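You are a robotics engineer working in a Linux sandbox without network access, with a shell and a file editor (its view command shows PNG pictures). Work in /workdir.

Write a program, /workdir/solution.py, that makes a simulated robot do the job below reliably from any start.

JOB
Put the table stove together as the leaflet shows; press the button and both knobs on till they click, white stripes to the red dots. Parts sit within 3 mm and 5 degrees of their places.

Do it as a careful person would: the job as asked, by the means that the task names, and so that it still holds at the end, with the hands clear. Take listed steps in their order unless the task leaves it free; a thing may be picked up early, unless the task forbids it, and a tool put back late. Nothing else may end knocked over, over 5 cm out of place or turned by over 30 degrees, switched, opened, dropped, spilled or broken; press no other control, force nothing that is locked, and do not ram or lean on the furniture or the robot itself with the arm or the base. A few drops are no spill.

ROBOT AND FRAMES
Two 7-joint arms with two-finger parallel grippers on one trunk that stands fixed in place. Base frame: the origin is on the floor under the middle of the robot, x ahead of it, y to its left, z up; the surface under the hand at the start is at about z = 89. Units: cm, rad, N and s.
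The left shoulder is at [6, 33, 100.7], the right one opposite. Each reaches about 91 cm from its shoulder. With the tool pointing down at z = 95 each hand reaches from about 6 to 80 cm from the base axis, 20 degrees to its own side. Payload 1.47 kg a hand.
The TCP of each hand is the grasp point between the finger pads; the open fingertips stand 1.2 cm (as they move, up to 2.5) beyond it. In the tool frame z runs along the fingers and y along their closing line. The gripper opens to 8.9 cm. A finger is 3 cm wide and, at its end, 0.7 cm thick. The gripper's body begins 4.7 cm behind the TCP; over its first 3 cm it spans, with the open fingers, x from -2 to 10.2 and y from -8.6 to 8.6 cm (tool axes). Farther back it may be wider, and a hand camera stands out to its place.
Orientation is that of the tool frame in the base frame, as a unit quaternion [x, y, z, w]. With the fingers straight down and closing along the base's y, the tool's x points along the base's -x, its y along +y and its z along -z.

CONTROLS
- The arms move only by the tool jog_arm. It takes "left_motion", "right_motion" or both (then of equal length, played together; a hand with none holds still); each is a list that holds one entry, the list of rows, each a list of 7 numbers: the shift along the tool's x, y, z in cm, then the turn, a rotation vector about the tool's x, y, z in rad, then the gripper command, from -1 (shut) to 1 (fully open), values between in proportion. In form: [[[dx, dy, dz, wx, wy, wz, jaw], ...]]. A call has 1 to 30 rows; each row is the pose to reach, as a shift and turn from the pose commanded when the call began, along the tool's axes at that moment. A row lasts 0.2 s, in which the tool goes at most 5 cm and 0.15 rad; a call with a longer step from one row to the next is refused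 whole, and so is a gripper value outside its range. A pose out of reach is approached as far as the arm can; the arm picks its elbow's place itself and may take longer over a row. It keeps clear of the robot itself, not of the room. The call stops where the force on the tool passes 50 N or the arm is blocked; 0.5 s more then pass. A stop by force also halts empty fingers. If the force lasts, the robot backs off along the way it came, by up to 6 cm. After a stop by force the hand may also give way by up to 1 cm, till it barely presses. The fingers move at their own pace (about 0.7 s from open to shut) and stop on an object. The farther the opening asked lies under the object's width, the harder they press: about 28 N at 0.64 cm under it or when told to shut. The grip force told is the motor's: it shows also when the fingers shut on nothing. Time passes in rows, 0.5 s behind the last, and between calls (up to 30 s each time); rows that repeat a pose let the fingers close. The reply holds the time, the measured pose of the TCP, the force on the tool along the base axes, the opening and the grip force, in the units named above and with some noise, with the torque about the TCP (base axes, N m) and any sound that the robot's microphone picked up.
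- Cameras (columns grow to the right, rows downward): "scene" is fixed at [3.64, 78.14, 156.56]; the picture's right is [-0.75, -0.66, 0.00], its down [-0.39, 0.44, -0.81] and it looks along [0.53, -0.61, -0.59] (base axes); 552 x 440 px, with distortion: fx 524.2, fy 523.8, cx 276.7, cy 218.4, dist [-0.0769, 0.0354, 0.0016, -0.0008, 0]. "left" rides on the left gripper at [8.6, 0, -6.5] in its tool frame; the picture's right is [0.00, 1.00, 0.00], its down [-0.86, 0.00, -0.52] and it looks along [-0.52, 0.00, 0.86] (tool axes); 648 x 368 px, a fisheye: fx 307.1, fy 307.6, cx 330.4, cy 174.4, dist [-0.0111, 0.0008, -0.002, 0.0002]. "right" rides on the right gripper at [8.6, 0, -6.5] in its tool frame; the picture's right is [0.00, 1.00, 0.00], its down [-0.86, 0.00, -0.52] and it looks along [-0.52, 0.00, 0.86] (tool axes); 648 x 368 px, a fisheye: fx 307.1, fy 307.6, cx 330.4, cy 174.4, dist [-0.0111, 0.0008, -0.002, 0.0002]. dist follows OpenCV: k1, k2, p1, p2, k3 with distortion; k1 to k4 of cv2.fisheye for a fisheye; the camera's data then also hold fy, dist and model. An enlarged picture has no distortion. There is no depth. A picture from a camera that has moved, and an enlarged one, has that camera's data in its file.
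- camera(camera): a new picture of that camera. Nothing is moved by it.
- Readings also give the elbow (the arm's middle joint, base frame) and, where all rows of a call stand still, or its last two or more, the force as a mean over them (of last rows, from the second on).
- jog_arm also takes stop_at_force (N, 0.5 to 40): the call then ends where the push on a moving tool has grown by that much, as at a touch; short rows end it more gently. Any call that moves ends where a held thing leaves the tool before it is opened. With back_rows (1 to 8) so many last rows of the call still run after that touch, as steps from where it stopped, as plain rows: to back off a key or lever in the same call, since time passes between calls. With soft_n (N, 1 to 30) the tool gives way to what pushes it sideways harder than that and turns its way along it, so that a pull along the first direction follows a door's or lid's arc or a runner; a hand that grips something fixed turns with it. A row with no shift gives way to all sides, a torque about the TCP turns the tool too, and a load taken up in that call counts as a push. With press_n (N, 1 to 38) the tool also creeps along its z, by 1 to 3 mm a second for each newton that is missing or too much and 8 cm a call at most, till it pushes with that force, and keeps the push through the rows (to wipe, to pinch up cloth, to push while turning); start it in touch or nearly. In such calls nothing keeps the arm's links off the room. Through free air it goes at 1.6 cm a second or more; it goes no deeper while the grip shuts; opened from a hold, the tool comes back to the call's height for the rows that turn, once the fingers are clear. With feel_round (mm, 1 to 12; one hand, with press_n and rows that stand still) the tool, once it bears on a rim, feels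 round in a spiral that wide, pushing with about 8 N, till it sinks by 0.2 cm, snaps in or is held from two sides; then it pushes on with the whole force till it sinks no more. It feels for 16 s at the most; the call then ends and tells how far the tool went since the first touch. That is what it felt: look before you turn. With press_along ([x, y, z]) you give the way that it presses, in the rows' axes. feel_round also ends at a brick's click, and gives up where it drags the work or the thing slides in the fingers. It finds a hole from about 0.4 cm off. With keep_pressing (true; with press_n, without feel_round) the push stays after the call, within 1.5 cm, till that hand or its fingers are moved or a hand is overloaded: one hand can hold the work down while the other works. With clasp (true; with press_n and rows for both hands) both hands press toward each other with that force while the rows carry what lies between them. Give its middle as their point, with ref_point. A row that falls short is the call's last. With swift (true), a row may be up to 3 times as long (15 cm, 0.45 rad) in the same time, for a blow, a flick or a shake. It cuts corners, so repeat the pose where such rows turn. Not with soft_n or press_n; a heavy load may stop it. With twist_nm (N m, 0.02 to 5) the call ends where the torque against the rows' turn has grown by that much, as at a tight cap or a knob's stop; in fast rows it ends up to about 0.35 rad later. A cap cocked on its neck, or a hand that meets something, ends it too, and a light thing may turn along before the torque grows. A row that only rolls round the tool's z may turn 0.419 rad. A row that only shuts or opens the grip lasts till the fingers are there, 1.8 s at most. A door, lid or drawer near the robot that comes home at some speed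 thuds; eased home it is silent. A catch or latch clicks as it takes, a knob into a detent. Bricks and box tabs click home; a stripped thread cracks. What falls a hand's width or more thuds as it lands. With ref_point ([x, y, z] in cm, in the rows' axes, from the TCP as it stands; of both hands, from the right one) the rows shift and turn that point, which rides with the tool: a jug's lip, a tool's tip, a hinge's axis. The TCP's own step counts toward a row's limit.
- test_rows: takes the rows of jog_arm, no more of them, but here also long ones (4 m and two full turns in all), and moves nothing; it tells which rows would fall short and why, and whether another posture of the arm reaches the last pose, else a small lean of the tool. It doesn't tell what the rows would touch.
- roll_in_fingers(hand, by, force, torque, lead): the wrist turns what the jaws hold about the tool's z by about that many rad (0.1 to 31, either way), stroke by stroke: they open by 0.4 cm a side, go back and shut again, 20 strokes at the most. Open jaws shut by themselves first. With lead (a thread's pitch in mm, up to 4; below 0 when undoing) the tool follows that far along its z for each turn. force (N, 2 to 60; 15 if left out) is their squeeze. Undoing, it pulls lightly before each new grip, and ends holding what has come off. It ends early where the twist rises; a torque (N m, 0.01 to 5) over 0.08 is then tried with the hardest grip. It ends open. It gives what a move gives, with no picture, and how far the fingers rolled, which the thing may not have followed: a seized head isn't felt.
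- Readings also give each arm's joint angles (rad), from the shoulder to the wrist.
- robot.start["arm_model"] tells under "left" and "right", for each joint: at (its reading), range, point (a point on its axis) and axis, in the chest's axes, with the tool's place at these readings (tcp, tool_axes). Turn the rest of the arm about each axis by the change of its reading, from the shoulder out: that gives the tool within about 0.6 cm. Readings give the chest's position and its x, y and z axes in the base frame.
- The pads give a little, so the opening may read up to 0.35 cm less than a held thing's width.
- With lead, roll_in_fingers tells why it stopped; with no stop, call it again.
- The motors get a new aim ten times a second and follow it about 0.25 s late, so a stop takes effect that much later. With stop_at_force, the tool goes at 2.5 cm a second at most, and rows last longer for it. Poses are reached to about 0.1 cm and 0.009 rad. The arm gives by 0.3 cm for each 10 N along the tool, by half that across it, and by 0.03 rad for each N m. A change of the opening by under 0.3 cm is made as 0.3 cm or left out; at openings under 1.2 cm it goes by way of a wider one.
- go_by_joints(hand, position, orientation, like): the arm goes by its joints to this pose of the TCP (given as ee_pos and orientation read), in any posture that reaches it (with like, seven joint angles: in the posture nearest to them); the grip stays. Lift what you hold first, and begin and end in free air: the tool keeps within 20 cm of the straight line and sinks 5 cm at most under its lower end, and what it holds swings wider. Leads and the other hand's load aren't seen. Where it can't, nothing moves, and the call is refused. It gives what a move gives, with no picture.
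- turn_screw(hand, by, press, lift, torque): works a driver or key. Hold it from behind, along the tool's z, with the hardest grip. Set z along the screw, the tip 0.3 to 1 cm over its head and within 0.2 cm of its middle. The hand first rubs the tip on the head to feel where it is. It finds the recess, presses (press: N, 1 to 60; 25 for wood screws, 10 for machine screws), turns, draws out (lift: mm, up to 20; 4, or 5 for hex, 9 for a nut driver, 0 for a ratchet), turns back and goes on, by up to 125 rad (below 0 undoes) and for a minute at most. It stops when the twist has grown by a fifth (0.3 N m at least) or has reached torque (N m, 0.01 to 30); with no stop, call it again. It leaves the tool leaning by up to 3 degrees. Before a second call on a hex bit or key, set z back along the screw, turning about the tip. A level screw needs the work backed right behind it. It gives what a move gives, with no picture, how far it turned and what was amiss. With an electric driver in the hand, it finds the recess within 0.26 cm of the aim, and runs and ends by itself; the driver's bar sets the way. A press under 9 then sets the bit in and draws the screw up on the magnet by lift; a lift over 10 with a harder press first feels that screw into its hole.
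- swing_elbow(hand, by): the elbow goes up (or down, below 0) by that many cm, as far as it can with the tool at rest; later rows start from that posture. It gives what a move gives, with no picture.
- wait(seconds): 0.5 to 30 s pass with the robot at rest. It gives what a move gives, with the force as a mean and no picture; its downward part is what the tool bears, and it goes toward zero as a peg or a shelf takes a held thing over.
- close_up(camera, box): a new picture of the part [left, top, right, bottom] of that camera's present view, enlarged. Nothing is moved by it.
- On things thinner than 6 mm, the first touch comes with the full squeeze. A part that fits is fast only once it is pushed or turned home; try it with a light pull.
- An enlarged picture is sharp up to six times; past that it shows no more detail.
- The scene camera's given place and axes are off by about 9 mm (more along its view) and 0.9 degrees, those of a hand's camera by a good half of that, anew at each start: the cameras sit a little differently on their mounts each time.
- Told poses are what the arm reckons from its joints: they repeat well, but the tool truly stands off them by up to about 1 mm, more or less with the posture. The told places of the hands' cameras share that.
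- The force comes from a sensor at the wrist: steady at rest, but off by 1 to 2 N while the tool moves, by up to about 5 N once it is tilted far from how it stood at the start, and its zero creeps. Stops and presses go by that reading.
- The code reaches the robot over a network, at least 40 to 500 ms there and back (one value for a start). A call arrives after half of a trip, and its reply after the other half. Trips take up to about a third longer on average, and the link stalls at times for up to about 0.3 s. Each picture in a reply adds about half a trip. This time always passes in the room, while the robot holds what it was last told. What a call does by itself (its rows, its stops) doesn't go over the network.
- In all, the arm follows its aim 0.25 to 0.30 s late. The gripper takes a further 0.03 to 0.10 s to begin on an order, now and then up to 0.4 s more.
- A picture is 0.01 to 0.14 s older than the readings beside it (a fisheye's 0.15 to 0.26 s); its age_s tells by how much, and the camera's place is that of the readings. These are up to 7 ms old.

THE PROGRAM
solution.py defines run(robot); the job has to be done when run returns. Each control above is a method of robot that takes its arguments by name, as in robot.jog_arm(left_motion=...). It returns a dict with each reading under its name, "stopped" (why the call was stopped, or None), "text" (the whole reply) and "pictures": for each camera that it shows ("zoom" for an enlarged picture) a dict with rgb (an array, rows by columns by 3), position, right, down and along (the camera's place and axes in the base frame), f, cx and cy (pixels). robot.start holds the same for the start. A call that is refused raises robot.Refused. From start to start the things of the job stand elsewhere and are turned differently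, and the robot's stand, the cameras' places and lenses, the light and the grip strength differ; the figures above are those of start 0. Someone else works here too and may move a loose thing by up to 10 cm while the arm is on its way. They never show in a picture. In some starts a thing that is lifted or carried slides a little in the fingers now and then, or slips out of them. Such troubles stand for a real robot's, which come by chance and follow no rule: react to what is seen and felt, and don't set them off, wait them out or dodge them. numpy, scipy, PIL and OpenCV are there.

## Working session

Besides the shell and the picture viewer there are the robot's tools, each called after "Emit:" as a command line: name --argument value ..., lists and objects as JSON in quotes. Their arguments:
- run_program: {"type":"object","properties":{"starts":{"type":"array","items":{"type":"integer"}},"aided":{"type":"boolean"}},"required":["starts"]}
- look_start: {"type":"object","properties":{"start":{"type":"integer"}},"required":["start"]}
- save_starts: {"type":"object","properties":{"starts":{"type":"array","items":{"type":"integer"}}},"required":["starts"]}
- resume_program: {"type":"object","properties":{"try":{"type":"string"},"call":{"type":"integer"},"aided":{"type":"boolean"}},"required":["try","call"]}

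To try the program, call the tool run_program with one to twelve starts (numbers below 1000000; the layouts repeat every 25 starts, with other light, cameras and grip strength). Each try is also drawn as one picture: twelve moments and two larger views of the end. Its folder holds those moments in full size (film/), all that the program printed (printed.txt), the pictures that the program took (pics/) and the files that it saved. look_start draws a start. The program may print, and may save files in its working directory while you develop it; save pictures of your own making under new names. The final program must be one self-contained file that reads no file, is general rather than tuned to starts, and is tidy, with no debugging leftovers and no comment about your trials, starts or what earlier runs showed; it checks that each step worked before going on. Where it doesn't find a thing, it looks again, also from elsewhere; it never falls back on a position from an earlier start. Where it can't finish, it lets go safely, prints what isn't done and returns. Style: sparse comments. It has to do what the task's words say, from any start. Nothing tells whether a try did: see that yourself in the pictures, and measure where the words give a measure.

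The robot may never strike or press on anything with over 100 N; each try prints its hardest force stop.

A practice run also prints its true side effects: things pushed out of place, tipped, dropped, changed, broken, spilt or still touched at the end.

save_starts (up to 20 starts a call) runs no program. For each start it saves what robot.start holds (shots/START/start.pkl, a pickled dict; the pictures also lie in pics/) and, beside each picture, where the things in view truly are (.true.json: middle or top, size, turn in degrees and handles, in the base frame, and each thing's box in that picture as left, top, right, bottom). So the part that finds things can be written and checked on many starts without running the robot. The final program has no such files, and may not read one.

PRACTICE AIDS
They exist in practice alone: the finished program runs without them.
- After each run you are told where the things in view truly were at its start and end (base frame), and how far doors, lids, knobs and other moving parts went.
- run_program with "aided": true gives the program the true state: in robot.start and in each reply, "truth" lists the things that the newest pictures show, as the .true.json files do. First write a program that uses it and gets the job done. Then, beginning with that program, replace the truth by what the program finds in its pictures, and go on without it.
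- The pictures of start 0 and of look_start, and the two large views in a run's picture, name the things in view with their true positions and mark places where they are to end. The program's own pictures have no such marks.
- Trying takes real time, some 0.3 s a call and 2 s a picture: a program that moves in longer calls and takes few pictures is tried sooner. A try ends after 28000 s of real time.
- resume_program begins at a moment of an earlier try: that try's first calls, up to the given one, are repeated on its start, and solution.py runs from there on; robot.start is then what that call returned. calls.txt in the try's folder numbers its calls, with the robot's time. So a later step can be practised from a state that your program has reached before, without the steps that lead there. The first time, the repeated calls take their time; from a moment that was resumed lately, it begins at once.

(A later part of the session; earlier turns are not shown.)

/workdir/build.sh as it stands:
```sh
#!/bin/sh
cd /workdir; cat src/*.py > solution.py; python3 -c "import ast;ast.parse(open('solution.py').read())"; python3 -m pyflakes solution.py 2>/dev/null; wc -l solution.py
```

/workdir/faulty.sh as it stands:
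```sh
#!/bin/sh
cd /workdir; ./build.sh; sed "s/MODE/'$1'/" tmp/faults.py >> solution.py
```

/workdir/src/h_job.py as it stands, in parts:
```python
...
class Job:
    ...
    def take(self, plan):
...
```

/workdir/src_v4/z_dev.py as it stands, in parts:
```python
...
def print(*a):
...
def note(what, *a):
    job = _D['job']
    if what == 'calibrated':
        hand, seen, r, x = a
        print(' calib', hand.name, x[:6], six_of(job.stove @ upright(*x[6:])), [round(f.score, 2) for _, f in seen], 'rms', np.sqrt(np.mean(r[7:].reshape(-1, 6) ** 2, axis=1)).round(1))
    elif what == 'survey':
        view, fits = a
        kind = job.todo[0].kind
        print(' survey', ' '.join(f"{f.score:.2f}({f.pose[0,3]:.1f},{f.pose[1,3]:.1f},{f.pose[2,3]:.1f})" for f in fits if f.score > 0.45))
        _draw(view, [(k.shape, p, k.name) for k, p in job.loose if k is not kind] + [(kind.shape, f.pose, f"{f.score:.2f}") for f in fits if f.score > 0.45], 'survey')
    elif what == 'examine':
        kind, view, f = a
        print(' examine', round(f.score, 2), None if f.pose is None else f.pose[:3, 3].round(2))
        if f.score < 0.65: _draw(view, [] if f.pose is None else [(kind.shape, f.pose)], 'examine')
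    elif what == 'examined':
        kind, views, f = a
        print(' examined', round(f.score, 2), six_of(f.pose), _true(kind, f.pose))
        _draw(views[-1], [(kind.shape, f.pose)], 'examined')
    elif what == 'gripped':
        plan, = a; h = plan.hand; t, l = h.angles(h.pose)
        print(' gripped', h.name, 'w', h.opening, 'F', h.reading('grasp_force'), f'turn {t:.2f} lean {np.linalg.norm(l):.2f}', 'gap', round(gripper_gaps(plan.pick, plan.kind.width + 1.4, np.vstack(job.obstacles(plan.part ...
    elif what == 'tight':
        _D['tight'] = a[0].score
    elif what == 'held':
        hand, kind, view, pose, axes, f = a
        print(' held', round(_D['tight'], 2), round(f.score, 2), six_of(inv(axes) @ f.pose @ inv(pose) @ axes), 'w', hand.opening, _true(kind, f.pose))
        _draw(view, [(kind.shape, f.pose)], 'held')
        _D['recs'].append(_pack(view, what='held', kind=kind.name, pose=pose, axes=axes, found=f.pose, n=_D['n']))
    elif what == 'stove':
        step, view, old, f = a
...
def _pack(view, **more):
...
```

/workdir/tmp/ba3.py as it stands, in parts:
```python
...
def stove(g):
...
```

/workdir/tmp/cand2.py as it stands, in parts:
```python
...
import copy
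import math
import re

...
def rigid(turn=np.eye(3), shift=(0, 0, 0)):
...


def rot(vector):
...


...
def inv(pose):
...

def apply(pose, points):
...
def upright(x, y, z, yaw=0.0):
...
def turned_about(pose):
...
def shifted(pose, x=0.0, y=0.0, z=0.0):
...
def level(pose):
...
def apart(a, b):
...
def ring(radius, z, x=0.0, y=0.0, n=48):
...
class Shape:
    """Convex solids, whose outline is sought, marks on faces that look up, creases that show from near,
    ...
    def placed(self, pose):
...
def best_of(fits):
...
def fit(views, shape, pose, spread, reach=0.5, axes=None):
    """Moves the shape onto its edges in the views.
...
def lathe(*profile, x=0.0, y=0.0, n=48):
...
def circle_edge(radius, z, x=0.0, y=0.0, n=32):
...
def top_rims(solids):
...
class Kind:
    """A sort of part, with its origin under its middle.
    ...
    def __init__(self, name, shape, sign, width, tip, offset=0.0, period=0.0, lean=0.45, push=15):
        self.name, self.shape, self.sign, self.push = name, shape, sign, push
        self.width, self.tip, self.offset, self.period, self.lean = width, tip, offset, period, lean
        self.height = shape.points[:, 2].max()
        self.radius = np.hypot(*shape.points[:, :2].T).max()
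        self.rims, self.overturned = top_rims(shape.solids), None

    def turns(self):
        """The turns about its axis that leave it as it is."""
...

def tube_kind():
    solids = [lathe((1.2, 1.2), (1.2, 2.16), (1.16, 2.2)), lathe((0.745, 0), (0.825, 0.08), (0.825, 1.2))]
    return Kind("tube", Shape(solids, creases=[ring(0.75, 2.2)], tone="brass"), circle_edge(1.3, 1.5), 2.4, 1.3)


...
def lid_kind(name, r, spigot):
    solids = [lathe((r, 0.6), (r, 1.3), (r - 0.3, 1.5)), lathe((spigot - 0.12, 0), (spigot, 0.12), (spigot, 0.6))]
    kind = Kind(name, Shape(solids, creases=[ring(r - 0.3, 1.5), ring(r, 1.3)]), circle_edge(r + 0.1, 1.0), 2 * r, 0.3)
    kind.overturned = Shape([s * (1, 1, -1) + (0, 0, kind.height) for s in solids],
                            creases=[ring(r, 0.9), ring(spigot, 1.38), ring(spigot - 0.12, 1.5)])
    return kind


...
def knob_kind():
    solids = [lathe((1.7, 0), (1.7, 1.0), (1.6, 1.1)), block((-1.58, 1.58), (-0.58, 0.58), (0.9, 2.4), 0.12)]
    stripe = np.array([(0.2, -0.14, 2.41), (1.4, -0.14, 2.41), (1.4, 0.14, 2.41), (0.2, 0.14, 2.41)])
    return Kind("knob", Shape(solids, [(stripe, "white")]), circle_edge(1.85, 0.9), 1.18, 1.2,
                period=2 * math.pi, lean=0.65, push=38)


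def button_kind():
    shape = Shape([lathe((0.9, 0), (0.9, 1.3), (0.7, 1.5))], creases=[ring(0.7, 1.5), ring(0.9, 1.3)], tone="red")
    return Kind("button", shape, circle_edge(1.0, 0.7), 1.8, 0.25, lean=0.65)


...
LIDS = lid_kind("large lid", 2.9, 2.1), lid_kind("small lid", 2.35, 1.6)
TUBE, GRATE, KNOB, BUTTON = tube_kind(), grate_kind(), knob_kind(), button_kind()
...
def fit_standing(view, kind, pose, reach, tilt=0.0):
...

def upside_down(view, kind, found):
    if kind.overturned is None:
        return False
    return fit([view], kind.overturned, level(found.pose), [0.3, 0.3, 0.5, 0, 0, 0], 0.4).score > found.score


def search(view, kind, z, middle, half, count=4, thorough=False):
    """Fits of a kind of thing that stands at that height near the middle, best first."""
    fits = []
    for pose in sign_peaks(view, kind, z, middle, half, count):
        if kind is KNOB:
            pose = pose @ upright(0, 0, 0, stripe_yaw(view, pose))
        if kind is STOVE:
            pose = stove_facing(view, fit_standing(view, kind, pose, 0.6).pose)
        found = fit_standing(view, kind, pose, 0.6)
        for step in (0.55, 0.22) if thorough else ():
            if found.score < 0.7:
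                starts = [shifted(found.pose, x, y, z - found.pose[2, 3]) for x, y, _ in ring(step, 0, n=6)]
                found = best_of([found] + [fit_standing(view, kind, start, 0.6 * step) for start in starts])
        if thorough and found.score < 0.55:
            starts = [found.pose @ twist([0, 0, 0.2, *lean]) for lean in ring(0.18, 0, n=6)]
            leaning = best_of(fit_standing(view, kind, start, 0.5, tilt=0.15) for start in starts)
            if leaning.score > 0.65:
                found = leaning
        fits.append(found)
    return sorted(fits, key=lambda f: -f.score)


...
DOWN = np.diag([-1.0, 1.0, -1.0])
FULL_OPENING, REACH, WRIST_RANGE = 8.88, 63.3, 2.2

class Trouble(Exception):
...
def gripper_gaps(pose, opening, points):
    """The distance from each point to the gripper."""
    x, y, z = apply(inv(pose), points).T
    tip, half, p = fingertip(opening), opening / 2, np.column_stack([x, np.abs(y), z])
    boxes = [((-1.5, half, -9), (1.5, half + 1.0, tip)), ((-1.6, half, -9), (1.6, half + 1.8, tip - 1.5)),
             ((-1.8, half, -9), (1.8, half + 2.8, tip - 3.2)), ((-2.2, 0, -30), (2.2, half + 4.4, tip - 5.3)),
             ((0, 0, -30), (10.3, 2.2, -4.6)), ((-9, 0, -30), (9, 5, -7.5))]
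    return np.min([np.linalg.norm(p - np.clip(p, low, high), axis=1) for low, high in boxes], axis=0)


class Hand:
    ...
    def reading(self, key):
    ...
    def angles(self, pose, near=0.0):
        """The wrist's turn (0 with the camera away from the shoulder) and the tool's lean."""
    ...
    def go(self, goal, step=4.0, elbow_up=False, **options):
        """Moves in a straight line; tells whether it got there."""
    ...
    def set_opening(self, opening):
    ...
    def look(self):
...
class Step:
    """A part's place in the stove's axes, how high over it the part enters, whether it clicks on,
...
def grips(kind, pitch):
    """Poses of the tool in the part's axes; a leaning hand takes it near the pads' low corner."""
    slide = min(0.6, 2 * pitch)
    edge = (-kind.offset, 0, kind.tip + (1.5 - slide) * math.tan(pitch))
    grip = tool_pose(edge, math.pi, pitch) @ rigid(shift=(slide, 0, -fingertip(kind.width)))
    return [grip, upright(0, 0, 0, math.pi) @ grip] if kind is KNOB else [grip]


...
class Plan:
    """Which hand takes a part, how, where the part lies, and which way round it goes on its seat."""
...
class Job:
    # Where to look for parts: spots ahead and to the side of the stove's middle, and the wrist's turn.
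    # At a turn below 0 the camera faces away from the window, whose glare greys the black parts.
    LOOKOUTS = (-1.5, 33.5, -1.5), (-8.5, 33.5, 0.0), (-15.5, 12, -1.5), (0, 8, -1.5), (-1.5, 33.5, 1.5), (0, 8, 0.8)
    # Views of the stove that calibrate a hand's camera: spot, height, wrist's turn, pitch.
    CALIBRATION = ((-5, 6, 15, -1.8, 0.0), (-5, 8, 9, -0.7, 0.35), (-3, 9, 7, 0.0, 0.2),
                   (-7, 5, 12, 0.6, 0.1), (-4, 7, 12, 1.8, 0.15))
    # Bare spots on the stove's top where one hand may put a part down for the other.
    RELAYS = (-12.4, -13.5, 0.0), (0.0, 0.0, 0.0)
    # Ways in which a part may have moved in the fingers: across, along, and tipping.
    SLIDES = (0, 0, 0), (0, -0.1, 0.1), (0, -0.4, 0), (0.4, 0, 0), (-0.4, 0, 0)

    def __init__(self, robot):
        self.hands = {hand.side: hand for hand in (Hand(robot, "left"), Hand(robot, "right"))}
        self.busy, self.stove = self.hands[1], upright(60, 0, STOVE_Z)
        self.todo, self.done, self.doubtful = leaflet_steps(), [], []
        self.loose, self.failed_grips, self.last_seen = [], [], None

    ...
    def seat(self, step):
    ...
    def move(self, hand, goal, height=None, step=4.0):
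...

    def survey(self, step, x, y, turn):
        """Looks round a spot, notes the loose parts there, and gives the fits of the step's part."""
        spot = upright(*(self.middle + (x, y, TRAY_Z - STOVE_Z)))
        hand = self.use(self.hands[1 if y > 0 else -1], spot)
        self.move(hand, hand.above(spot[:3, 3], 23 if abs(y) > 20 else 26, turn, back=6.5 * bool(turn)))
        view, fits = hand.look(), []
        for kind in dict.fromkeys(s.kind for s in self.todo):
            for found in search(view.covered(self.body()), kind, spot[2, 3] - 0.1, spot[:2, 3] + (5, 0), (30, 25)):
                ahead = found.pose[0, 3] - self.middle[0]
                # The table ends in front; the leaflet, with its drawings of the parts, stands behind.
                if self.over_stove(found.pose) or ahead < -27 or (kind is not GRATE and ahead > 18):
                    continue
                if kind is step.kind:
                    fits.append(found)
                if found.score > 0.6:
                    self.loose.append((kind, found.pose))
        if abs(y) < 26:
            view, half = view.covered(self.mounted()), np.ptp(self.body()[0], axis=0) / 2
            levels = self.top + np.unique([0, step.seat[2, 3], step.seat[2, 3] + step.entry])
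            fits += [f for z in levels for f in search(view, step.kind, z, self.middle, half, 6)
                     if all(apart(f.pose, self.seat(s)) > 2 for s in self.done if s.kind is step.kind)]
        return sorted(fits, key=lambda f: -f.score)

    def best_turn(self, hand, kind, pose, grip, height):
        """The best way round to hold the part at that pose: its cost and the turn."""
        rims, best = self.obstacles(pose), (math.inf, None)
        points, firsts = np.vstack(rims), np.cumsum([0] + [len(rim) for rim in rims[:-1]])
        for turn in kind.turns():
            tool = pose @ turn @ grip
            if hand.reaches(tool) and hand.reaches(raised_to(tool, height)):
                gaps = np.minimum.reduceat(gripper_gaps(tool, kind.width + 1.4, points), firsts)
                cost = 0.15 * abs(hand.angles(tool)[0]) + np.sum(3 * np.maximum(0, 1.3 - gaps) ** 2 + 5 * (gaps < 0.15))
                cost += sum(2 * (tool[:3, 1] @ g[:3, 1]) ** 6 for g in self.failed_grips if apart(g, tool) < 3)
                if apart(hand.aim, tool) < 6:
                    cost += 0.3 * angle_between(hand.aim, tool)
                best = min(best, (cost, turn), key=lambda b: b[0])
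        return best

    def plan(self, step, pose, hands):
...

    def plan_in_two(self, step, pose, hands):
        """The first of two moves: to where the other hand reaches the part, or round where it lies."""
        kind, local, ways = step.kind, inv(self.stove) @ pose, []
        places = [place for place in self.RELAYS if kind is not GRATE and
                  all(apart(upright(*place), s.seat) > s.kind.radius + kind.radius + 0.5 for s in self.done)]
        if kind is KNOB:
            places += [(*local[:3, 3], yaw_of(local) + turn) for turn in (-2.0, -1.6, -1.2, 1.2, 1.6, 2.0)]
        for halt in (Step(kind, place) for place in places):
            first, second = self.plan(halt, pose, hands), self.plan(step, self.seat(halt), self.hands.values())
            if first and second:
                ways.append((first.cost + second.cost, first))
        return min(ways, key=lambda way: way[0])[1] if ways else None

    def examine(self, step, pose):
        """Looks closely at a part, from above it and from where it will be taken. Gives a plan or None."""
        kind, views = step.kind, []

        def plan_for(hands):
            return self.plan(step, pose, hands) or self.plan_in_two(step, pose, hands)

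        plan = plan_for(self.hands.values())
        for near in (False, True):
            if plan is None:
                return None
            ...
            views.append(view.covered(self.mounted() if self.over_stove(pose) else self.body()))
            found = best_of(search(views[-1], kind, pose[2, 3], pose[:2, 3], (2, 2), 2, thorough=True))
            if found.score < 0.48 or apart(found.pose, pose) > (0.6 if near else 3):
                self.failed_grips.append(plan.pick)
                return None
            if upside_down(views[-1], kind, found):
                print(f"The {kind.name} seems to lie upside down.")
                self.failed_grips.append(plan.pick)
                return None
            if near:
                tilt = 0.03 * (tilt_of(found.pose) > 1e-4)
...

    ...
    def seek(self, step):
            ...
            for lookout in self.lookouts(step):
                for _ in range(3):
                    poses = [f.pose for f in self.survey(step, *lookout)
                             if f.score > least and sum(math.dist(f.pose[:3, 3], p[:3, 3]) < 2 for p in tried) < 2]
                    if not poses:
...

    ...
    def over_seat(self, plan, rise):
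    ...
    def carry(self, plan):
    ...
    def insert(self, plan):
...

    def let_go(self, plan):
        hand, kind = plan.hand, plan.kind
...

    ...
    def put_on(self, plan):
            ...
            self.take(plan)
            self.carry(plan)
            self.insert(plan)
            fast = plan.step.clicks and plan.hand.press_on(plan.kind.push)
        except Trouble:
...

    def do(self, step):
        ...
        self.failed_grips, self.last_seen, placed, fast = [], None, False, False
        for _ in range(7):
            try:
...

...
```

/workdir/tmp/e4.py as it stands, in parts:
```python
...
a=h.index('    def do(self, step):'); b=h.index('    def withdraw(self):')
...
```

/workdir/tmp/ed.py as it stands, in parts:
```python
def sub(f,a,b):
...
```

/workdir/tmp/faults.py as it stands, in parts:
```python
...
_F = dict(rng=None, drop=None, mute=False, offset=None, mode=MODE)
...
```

```bash
cd /workdir && cp -r src src_v5
cd tmp && python3 - <<'EOF'
from ed import sub
sub('e','''    kind = Kind(name, Shape(solids, creases=[ring(r - 0.3, 1.5), ring(r, 1.3)]), circle_edge(r + 0.1, 1.0), 2 * r, 0.3)
    kind.overturned = Shape([s * (1, 1, -1) + (0, 0, kind.height) for s in solids],
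                            creases=[ring(r, 0.9), ring(spigot, 1.38), ring(spigot - 0.12, 1.5)])
    return kind
''','''    kind = Kind(name, Shape(solids, creases=[ring(r - 0.3, 1.5), ring(r, 1.3)]), circle_edge(r + 0.1, 1.0), 2 * r, 0.3)
    kind.fallen = [Fallen(kind, 180, 0.95, -0.6, -1.0, [ring(r, 0.6), ring(spigot, 0.12), ring(spigot - 0.12, 0)])]
    return kind
''')
sub('e','''        self.rims, self.overturned = top_rims(shape.solids), None
''','''        self.rims, self.fallen = top_rims(shape.solids), []
''')
sub('e','''def tube_kind():
    solids = [lathe((1.2, 1.2), (1.2, 2.16), (1.16, 2.2)), lathe((0.745, 0), (0.825, 0.08), (0.825, 1.2))]
    return Kind("tube", Shape(solids, creases=[ring(0.75, 2.2)], tone="brass"), circle_edge(1.3, 1.5), 2.4, 1.3)
''','''class Fallen(Kind):
    """A part as it may lie after a fall: tipped toward x by some degrees about its hub, the middle of its
    widest ring. It is taken across that ring, with the hand's pitch and the pads' slide as given."""

    def __init__(self, kind, degrees, hub, pitch, slide, creases=()):
        turn = rigid(rot([0, math.radians(degrees), 0])) @ upright(0, 0, -hub, math.pi / 2)
        self.hub, self.pitch, self.slide = -apply(turn, kind.shape.points)[:, 2].min(), pitch, slide
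        place = shifted(turn, z=self.hub)
        shape = Shape(kind.shape.placed(place), creases=[apply(place, c) for c in creases], tone=kind.shape.tone)
        super().__init__(kind.name, shape, circle_edge(kind.radius + 0.1, self.hub), 2 * kind.radius, 0.25,
                         period=kind.period if degrees == 180 else 2 * math.pi)


def tube_kind():
    solids = [lathe((1.2, 1.2), (1.2, 2.16), (1.16, 2.2)), lathe((0.745, 0), (0.825, 0.08), (0.825, 1.2))]
    kind = Kind("tube", Shape(solids, creases=[ring(0.75, 2.2)], tone="brass"), circle_edge(1.3, 1.5), 2.4, 1.3)
    kind.fallen = [Fallen(kind, 90, 1.7, -0.25, 0.4), Fallen(kind, 180, 1.7, -0.15, 0.0, [ring(0.745, 0)])]
    return kind
''')
sub('e','''    return Kind("knob", Shape(solids, [(stripe, "white")]), circle_edge(1.85, 0.9), 1.18, 1.2,
                period=2 * math.pi, lean=0.65, push=38)
''','''    kind = Kind("knob", Shape(solids, [(stripe, "white")]), circle_edge(1.85, 0.9), 1.18, 1.2,
                period=2 * math.pi, lean=0.65, push=38)
    kind.fallen = [Fallen(kind, 128, 0.55, -0.4, 0.0), Fallen(kind, 180, 0.55, 0.0, 0.0)]
    return kind
''')
sub('e','''    return Kind("button", shape, circle_edge(1.0, 0.7), 1.8, 0.25, lean=0.65)
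''','''    kind = Kind("button", shape, circle_edge(1.0, 0.7), 1.8, 0.25, lean=0.65)
    kind.fallen = [Fallen(kind, 90, 0.7, 0.0, 0.7), Fallen(kind, 180, 0.7, 0.0, 0.7, [ring(0.9, 0), ring(0.35, 0)])]
    return kind
''')
sub('f','''def upside_down(view, kind, found):
    if kind.overturned is None:
        return False
    return fit([view], kind.overturned, level(found.pose), [0.3, 0.3, 0.5, 0, 0, 0], 0.4).score > found.score


''','')
sub('f','''        found = fit_standing(view, kind, pose, 0.6)
        for step in''','''        if isinstance(kind, Fallen) and kind.period:
            ways = [pose @ upright(0, 0, 0, yaw) for yaw in np.arange(12) * math.pi / 6]
            pose = best_of(fit_standing(view, kind, way, 0.6) for way in ways).pose
        found = fit_standing(view, kind, pose, 0.6)
        for step in''')
sub('g','''             ((0, 0, -30), (10.3, 2.2, -4.6)), ((-9, 0, -30), (9, 5, -7.5))]''','''             ((0, 0, -30), (10.3, 2.2, -4.6)), ((-4.5, 0, -30), (9, 5, -7.5)), ((-12.5, 0, -30), (9, 5, -20))]''')
sub('h','''    slide = min(0.6, 2 * pitch)
    edge = (-kind.offset, 0, kind.tip + (1.5 - slide) * math.tan(pitch))
''','''    slide = kind.slide if isinstance(kind, Fallen) else min(0.6, 2 * pitch)
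    edge = (-kind.offset, 0, kind.tip + 1.5 * math.tan(abs(pitch)) - slide * math.tan(pitch))
''')
sub('h','''    # Bare spots on the stove's top where one hand may put a part down for the other.
    RELAYS = (-12.4, -13.5, 0.0), (0.0, 0.0, 0.0)
''','''    # Bare spots on the stove's top where a part may be put down, to be taken anew.
    RELAYS = (-12.4, -13.5, 0.0), (-10.5, 0.0, 0.0), (0.0, 0.0, 0.0)
''')
sub('h','''    def survey(self, step, x, y, turn):
        """Looks round a spot, notes the loose parts there, and gives the fits of the step's part."""
''','''    def survey(self, step, forms, x, y, turn):
        """Looks round a spot, notes the loose parts there, and gives the fits of the step's part in these forms."""
''')
sub('h','''        for kind in dict.fromkeys(s.kind for s in self.todo):''','''        for kind in dict.fromkeys([s.kind for s in self.todo] + forms):''')
sub('h','''                if kind is step.kind:
                    fits.append(found)
                if found.score > 0.6:''','''                if kind in forms:
                    fits.append(found)
                if found.score > 0.6 and not isinstance(kind, Fallen):''')
sub('h','''            fits += [f for z in levels for f in search(view, step.kind, z, self.middle, half, 6)
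                     if all(apart(f.pose, self.seat(s)) > 2 for s in self.done if s.kind is step.kind)]
''','''            ways = [(step.kind, z) for z in levels] + [(form, self.top) for form in forms[1:]]
            fits += [f for kind, z in ways for f in search(view, kind, z, self.middle, half, 6)
                     if all(apart(f.pose, self.seat(s)) > 2 for s in self.done if s.kind is step.kind)]
''')
sub('h','''    def best_turn(self, hand, kind, pose, grip, height):''','''    def best_turn(self, hand, kind, pose, grip, height, turns=None):''')
sub('h','''        for turn in kind.turns():
            tool''','''        for turn in turns or kind.turns():
            tool''')
sub('h','''    def plan_in_two(self, step, pose, hands):
        """The first of two moves: to where the other hand reaches the part, or round where it lies."""
        kind, local, ways = step.kind, inv(self.stove) @ pose, []
        places = [place for place in self.RELAYS if kind is not GRATE and
                  all(apart(upright(*place), s.seat) > s.kind.radius + kind.radius + 0.5 for s in self.done)]
''','''    def relays(self, kind):
        def room(place, step):
            return np.hypot(*(apply(step.seat, step.kind.rims) - place)[:, :2].T).min() - kind.radius

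        return [place for place in self.RELAYS if kind is not GRATE and all(room(place, s) > 0.5 for s in self.done)]

    def plan_in_two(self, step, pose, hands):
        """The first of two moves: to where the other hand reaches the part, or round where it lies."""
        kind, local, places, ways = step.kind, inv(self.stove) @ pose, self.relays(step.kind), []
''')
sub('h','''    def examine(self, step, pose):
        """Looks closely at a part, from above it and from where it will be taken. Gives a plan or None."""
        kind, views = step.kind, []

        def plan_for(hands):
            return self.plan(step, pose, hands) or self.plan_in_two(step, pose, hands)
''','''    def plan_tipping(self, kind, pose, hands):
        """A move that tips a fallen part a quarter turn on, toward upright if it can, and leaves it on the stove."""
        plans, halts = [], [Step(kind, place) for place in self.relays(kind)]
        for hand, less, halt in itertools.product(hands, (0, 0.15, 0.3), halts):
            grip, = grips(kind, kind.pitch + less)
            tipped = rigid(rot([0, kind.pitch + less - TIPPING_PITCH, 0])) @ upright(0, 0, -kind.hub)
            tipped = shifted(tipped, x=kind.width / 4, z=-apply(tipped, kind.shape.points)[:, 2].min())
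            more, seat_turn = self.best_turn(hand, kind, self.seat(halt), tipped @ grip, self.free_height, TUBE.turns())
            for part, own in ((pose, 10 * less), (turned_about(pose), 10 * less + 4)):
                cost, turn = self.best_turn(hand, kind, part, grip, self.free_height)
                if cost + more < 15:
                    plans.append(Plan(halt, hand, grip, part @ turn, seat_turn @ tipped, own + cost + more))
        return min(plans, key=lambda plan: plan.cost, default=None)

    def examine(self, step, pose):
        """Looks closely at a part, from above it and from where it will be taken. Gives a plan or None."""
        kind, views = step.kind, []

        def plan_for(hands):
            if kind is not step.kind:
                return self.plan_tipping(kind, pose, hands)
            return self.plan(step, pose, hands) or self.plan_in_two(step, pose, hands)
''')
sub('h','''            found = best_of(search(views[-1], kind, pose[2, 3], pose[:2, 3], (2, 2), 2, thorough=True))
''','''            kind, found = posture(views[-1], step.kind, pose)
''')
sub('h','''            if upside_down(views[-1], kind, found):
                print(f"The {kind.name} seems to lie upside down.")
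                self.failed_grips.append(plan.pick)
                return None
''','')
sub('h','''                for _ in range(3):
                    poses = [f.pose for f in self.survey(step, *lookout)
''','''                forms = [step.kind] + (step.kind.fallen if least < 0.5 or self.last_seen is not None else [])
                for _ in range(3):
                    poses = [f.pose for f in self.survey(step, forms, *lookout)
''')
sub('h','''    def let_go(self, plan):''','''    def tip_over(self, plan):
        hand = plan.hand
        self.move(hand, self.over_seat(plan, 1.5), self.free_height, 2.5)
        hand.go(self.over_seat(plan, -0.3), 0.2, stop_at_force=3)
        note("tipped", plan)

    def let_go(self, plan):''')
sub('h','''            self.carry(plan)
            self.insert(plan)
''','''            if isinstance(plan.kind, Fallen):
                self.tip_over(plan)
            else:
                self.carry(plan)
                self.insert(plan)
''')
sub('h','''        for _ in range(7):''','''        for _ in range(9):''')
sub('a','''import math
''','''import itertools
import math
''')
sub('g','''FULL_OPENING, REACH, WRIST_RANGE = 8.88, 63.3, 2.2''','''FULL_OPENING, REACH, WRIST_RANGE, TIPPING_PITCH = 8.88, 63.3, 2.2, 1.2''')
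open('/workdir/src/f_search.py','a').write('''

def posture(view, kind, pose):
    """How the part near that pose lies: its kind or a fallen form of it, and the fit."""
    fits = {form: best_of(search(view, form, pose[2, 3], pose[:2, 3], (2, 2), 2, thorough=form is kind))
            for form in [kind] + kind.fallen}
    note("posture", fits)
    return max(fits.items(), key=lambda item: item[1].score + 0.04 * (item[0] is kind))
''')
sub('z','''    elif what == 'tight':''','''    elif what == 'posture':
        if len(a[0]) > 1: print(' posture', [round(f.score, 2) for f in a[0].values()])
    elif what == 'tipped':
        h = a[0].hand; print(' tipped', h.name, 'cost', round(a[0].cost, 2), a[0].step.seat[:2, 3], h.pose[:3, 3] - job.over_seat(a[0], 0)[:3, 3], 'turn', round(h.angles(h.pose)[0], 2), 'w', h.opening, 'q', h.reading('joint angles'), 'elbow', h.reading('elbow'))
        h.robot.camera(camera='scene'); h.look()
    elif what == 'tight':''')
sub('z','''        kind, view, f = a
        print(' examine',''','''        kind, view, f = a
        _D['recs'].append(_pack(view, what='examine', kind=kind.name, found=f.pose, n=_D['n']))
        print(' examine',''')
sub('z','''        view, fits = a
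        kind = job.todo[0].kind
''','''        view, fits = a
        kind = job.todo[0].kind
        if job.last_seen is not None: _D['recs'].append(_pack(view, what='survey', kind=kind.name, n=_D['n'], stove=job.stove))
''')
EOF
tail -c 300 /workdir/src/f_search.py; head -c 200 /workdir/src/g_hand.py; cat off.py lf.py | head -60
```

```text
fallen form of it, and the fit."""
    fits = {form: best_of(search(view, form, pose[2, 3], pose[:2, 3], (2, 2), 2, thorough=form is kind))
            for form in [kind] + kind.fallen}
    note("posture", fits)
    return max(fits.items(), key=lambda item: item[1].score + 0.04 * (item[0] is kind))


# ---------------------------------------------------------------- the hands

DOWN = np.diag([-1.0, 1.0, -1.0])
FULL_OPENING, REACH, WRIST_RANGE, TIPPING_PITCH = 8.88, 63.3, 2.2, 1.2


class Troublefrom dev import *
from montage import montage
ns=load(*'abcdefgh'); globals().update({k:v for k,v in ns.items() if not k.startswith('__')})
ns['note']=lambda *a:None
KINDS={k.name:k for k in (TUBE,*CROWNS,*LIDS,GRATE,KNOB,BUTTON)}
def kind_of(t):
    n=t['name']; w=n.split()
    return KINDS.get(w[0]+' '+w[-1]) or KINDS.get(w[-1])
def recs(pat='011_*'):
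    for f in sorted(glob.glob(f'/workdir/runs/{pat}/recs.pkl')):
        for j,r in enumerate(pickle.load(open(f,'rb'))):
            r['id']=f.split('/')[-2].split('start')[1]+f'.{j}'; yield r
def view_of(r):
    v=View.__new__(View); d=dict(r['view']); v.rgb=cv2.imdecode(d.pop('png'),1); v.__dict__.update(d)
    v.smooth=cv2.GaussianBlur(v.rgb.astype(np.float32),(0,0),0.8 if v.fisheye else 1.2); return v
def true_pose(t):
    k=kind_of(t); return upright(*t['centre'][:2],t['centre'][2]-k.shape.middle[2],np.radians(t['yaw']+90))
def pic(view,items,name='',crop=None):
    im=((view.rgb[:,:,::-1]/255.0)**0.7*255).astype(np.uint8); k=2 if view.fisheye else 1
    if crop is not None and view.fisheye: k=5
    im=cv2.resize(im,None,fx=k,fy=k,interpolation=cv2.INTER_CUBIC)
    for shape,pose,*rest in items:
        p=outline(view,shape,pose)[0]
        if len(p):
            uv=(view.project(apply(pose,p))+0.5)*k-0.5
            for u in uv[::1 if view.fisheye else 2]: cv2.circle(im,(int(u[0]*16),int(u[1]*16)),12,(0,255,0),-1,cv2.LINE_AA,4)
            if rest: cv2.putText(im,rest[0],tuple(int(v) for v in uv.mean(0)),0,0.5,(0,255,255),1)
    if crop is not None:
        c=view.project(crop)[0]*k; im=cv2.getRectSubPix(im,(400,400),(float(c[0]),float(c[1])))
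    cv2.putText(im,name,(4,22),0,0.8,(0,255,255),2); return im
def sheet(ims,cols,w,out='/workdir/tmp/m.png'):
    ims=[cv2.resize(i,(w,int(w*ims[0].shape[0]/ims[0].shape[1])),interpolation=cv2.INTER_AREA) for i in ims]
    ims+=[np.zeros_like(ims[0])]*(-len(ims)%cols)
    cv2.imwrite(out,np.vstack([np.hstack(ims[i:i+cols]) for i in range(0,len(ims),cols)]))
from off import *
import json
from PIL import Image
def load_pic(f):
    d=json.load(open(f+'.json')); d['rgb']=np.array(Image.open(f+'.png').convert('RGB')); return d
def ortho(v,z,xs,ys):
    g=np.stack(np.broadcast_arrays(xs[:,None],ys[None,:],z),-1).reshape(-1,3)
    uv=v.project(g).reshape(len(xs),len(ys),2)
    im=v.sample(uv)[::-1,::-1,::-1].astype(np.uint8).copy()
    for x in range(int(xs[0])//10*10+10,int(xs[-1]),10):
        r=int((xs[-1]-x)/(xs[1]-xs[0])); cv2.line(im,(0,r),(im.shape[1],r),(0,200,0),1); cv2.putText(im,str(x),(2,r),0,0.5,(0,255,255),1)
    for y in range(int(ys[0])//10*10+10,int(ys[-1]),10):
        c=int((ys[-1]-y)/(ys[1]-ys[0])); cv2.line(im,(c,0),(c,im.shape[0]),(0,200,0),1); cv2.putText(im,str(y),(c,12),0,0.5,(0,255,255),1)
    return im
if __name__=='__main__':
    ims=[]
    for f in ['/workdir/runs/023_start15/pics/000_right','/workdir/shots/3/pics/000_right','/workdir/shots/2/pics/000_right','/workdir/shots/5/pics/000_right']:
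        ims.append(ortho(View(load_pic(f)),89.0,np.arange(30,100,0.125),np.arange(-45,45,0.125)))
    sheet(ims,2,720)
    d=load_pic('/workdir/runs/023_start15/pics/000_scene')
    im=cv2.resize(d['rgb'][80:240,140:300,::-1],None,fx=5,fy=5,interpolation=cv2.INTER_CUBIC); cv2.imwrite('m1.png',im); print({k:v for k,v in d.items() if k!='rgb'})
```

```bash
cd /workdir && cat >> tmp/faults.py <<'EOF'
if 'tumble' in _F['mode']:
    _put_on, _tumbled = Job.put_on, set()
    def _fput(self, plan):
        step, r = self.todo[0], _F['rng']
        if step in _tumbled or not step.kind.fallen or isinstance(plan.kind, Fallen): return _put_on(self, plan)
        _tumbled.add(step); hand, kind = plan.hand, step.kind
        hub, pitch, slide = {TUBE: (1.7, -0.3, 0), KNOB: (0.55, -0.3, -0.8), BUTTON: (0.7, -0.3, -0.6)}.get(kind, (0.95, -0.55, -1.0))
        form = Fallen(kind, 0, hub, pitch, slide); form.period = 0
        pose, grip = level(plan.part), grips(form, pitch)[0]
        cost, turn = self.best_turn(hand, form, pose, grip, self.free_height)
        q = 1.55 if kind in LIDS else r.uniform(1.0, 1.55)
        tipped = rigid(rot([0, pitch - q, 0])) @ upright(0, 0, -form.hub)
        spot = shifted(pose, x=2, z=r.uniform(10, 13))
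        more, st = self.best_turn(hand, form, spot, tipped @ grip, self.free_height)
        print('INJECT tumble', round(cost, 1), round(more, 1), round(q, 2))
        if cost + more > 6: return _put_on(self, plan)
        p = Plan(step, hand, grip, pose @ turn, st, 0); p.kind = form
        self.take(p); self.move(hand, spot @ st @ tipped @ grip, None, 2.5); hand.set_opening(form.width + 1.4); hand.robot.wait(seconds=2)
        hand.go(shifted(hand.aim, z=5))
        note("trouble", hand)
        raise Trouble('INJECTED tumble')
    Job.put_on = _fput
EOF
./faulty.sh tumble
```

```text
1468 solution.py
```

Emit:
run_program --starts '[43,46]' --aided true

```text
start 43: the program ran to its end; ended at 2395 s after 1152 calls; force stops 0; side effects: gs button on the floor; picture: runs/032_start43/film.png
truly, at the start (base frame, cm): table stove middle [55.4, -5.0, 92.6], turned 3.0 degrees; brass mixing tube middle [41.2, 30.9, 90.5], turned -95.0 degrees; large burner crown middle [48.6, 29.6, 90.9], turned -95.0 degrees; large burner lid middle [47.0, 18.1, 90.1], turned -5.0 degrees; stove grate middle [71.1, 26.2, 91.8], turned 75.0 degrees; brass mixing tube middle [41.6, -37.3, 90.5], turned -83.0 degrees; small burner crown middle [50.8, -24.7, 90.5], turned 47.0 degrees; small burner lid middle [50.2, -46.7, 90.1], turned -83.0 degrees; stove grate middle [70.0, -41.3, 91.8], turned -48.0 degrees; stove knob middle [40.3, 20.0, 90.6], turned -95.0 degrees; stove knob middle [42.8, -48.3, 90.6], turned -83.0 degrees; igniter button middle [42.2, -42.5, 90.1], turned -83.0 degrees; grey stove parts tray middle [54.2, 24.4, 89.5], turned -95.0 degrees; white stove parts tray middle [55.6, -41.3, 89.5], turned -83.0 degrees
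truly, at the end (base frame, cm): table stove middle [55.4, -5.0, 92.6], turned 3.0 degrees; brass mixing tube middle [55.5, -3.1, 96.1], turned -165.0 degrees; large burner crown middle [45.5, -3.3, 96.5], turned -132.0 degrees; large burner lid middle [45.5, -3.3, 98.8], turned 70.0 degrees; stove grate middle [45.4, -3.3, 97.6], turned 3.0 degrees; small burner crown middle [65.0, -2.1, 96.5], turned 5.0 degrees; small burner lid middle [65.0, -2.2, 98.1], turned 20.0 degrees; stove grate middle [65.0, -2.1, 97.6], turned 3.0 degrees; stove knob middle [61.3, -14.8, 96.2], turned 3.0 degrees; stove knob middle [50.6, -15.4, 96.2], turned 3.0 degrees; igniter button middle [62.8, -19.4, 0.9], turned 90.0 degrees; white stove parts tray middle [55.6, -41.3, 89.5], turned -83.0 degrees; grey stove parts tray middle [54.2, 24.3, 89.5], turned -94.0 degrees

start 46: the program ran to its end; ended at 1696 s after 848 calls; force stops 0; side effects: none; picture: runs/032_start46/film.png
truly, at the start (base frame, cm): table stove middle [63.5, 8.4, 92.6], turned -86.0 degrees; brass mixing tube middle [49.2, 46.7, 90.5], turned -84.0 degrees; large burner crown middle [56.8, 46.7, 90.9], turned -84.0 degrees; large burner lid middle [56.7, 34.9, 90.2], turned 95.0 degrees; stove grate middle [72.1, 44.8, 91.8], turned 40.0 degrees; brass mixing tube middle [45.8, -16.3, 90.5], turned -163.0 degrees; small burner crown middle [54.7, -22.0, 90.9], turned -118.0 degrees; small burner lid middle [54.5, -28.8, 90.1], turned -90.0 degrees; stove grate middle [71.3, -27.8, 91.8], turned 78.0 degrees; stove knob middle [50.3, 35.8, 90.6], turned -84.0 degrees; stove knob middle [47.0, -29.5, 90.6], turned -90.0 degrees; igniter button middle [47.0, -23.7, 90.1],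 turned -90.0 degrees; white stove parts tray middle [60.5, -24.0, 89.5], turned -90.0 degrees
truly, at the end (base frame, cm): table stove middle [63.5, 8.4, 92.6], turned -86.0 degrees; brass mixing tube middle [54.4, 49.6, 90.5], turned -28.0 degrees; large burner crown middle [65.1, 18.3, 96.5], turned -107.0 degrees; large burner lid middle [65.1, 18.3, 98.1], turned -70.0 degrees; stove grate middle [65.2, 18.3, 97.6], turned 4.0 degrees; small burner crown middle [66.5, -1.2, 96.5], turned -129.0 degrees; small burner lid middle [66.5, -1.3, 98.1], turned -180.0 degrees; stove grate middle [66.5, -1.3, 97.6], turned 94.0 degrees; stove knob middle [53.0, 13.0, 96.2], turned -86.0 degrees; stove knob middle [53.8, 2.3, 96.2], turned -86.0 degrees; igniter button middle [52.4, 21.6, 95.8], turned -157.0 degrees; white stove parts tray middle [60.5, -24.0, 89.5], turned -90.0 degrees; grey stove parts tray middle [63.2, 42.6, 89.5], turned -84.0 degrees
```

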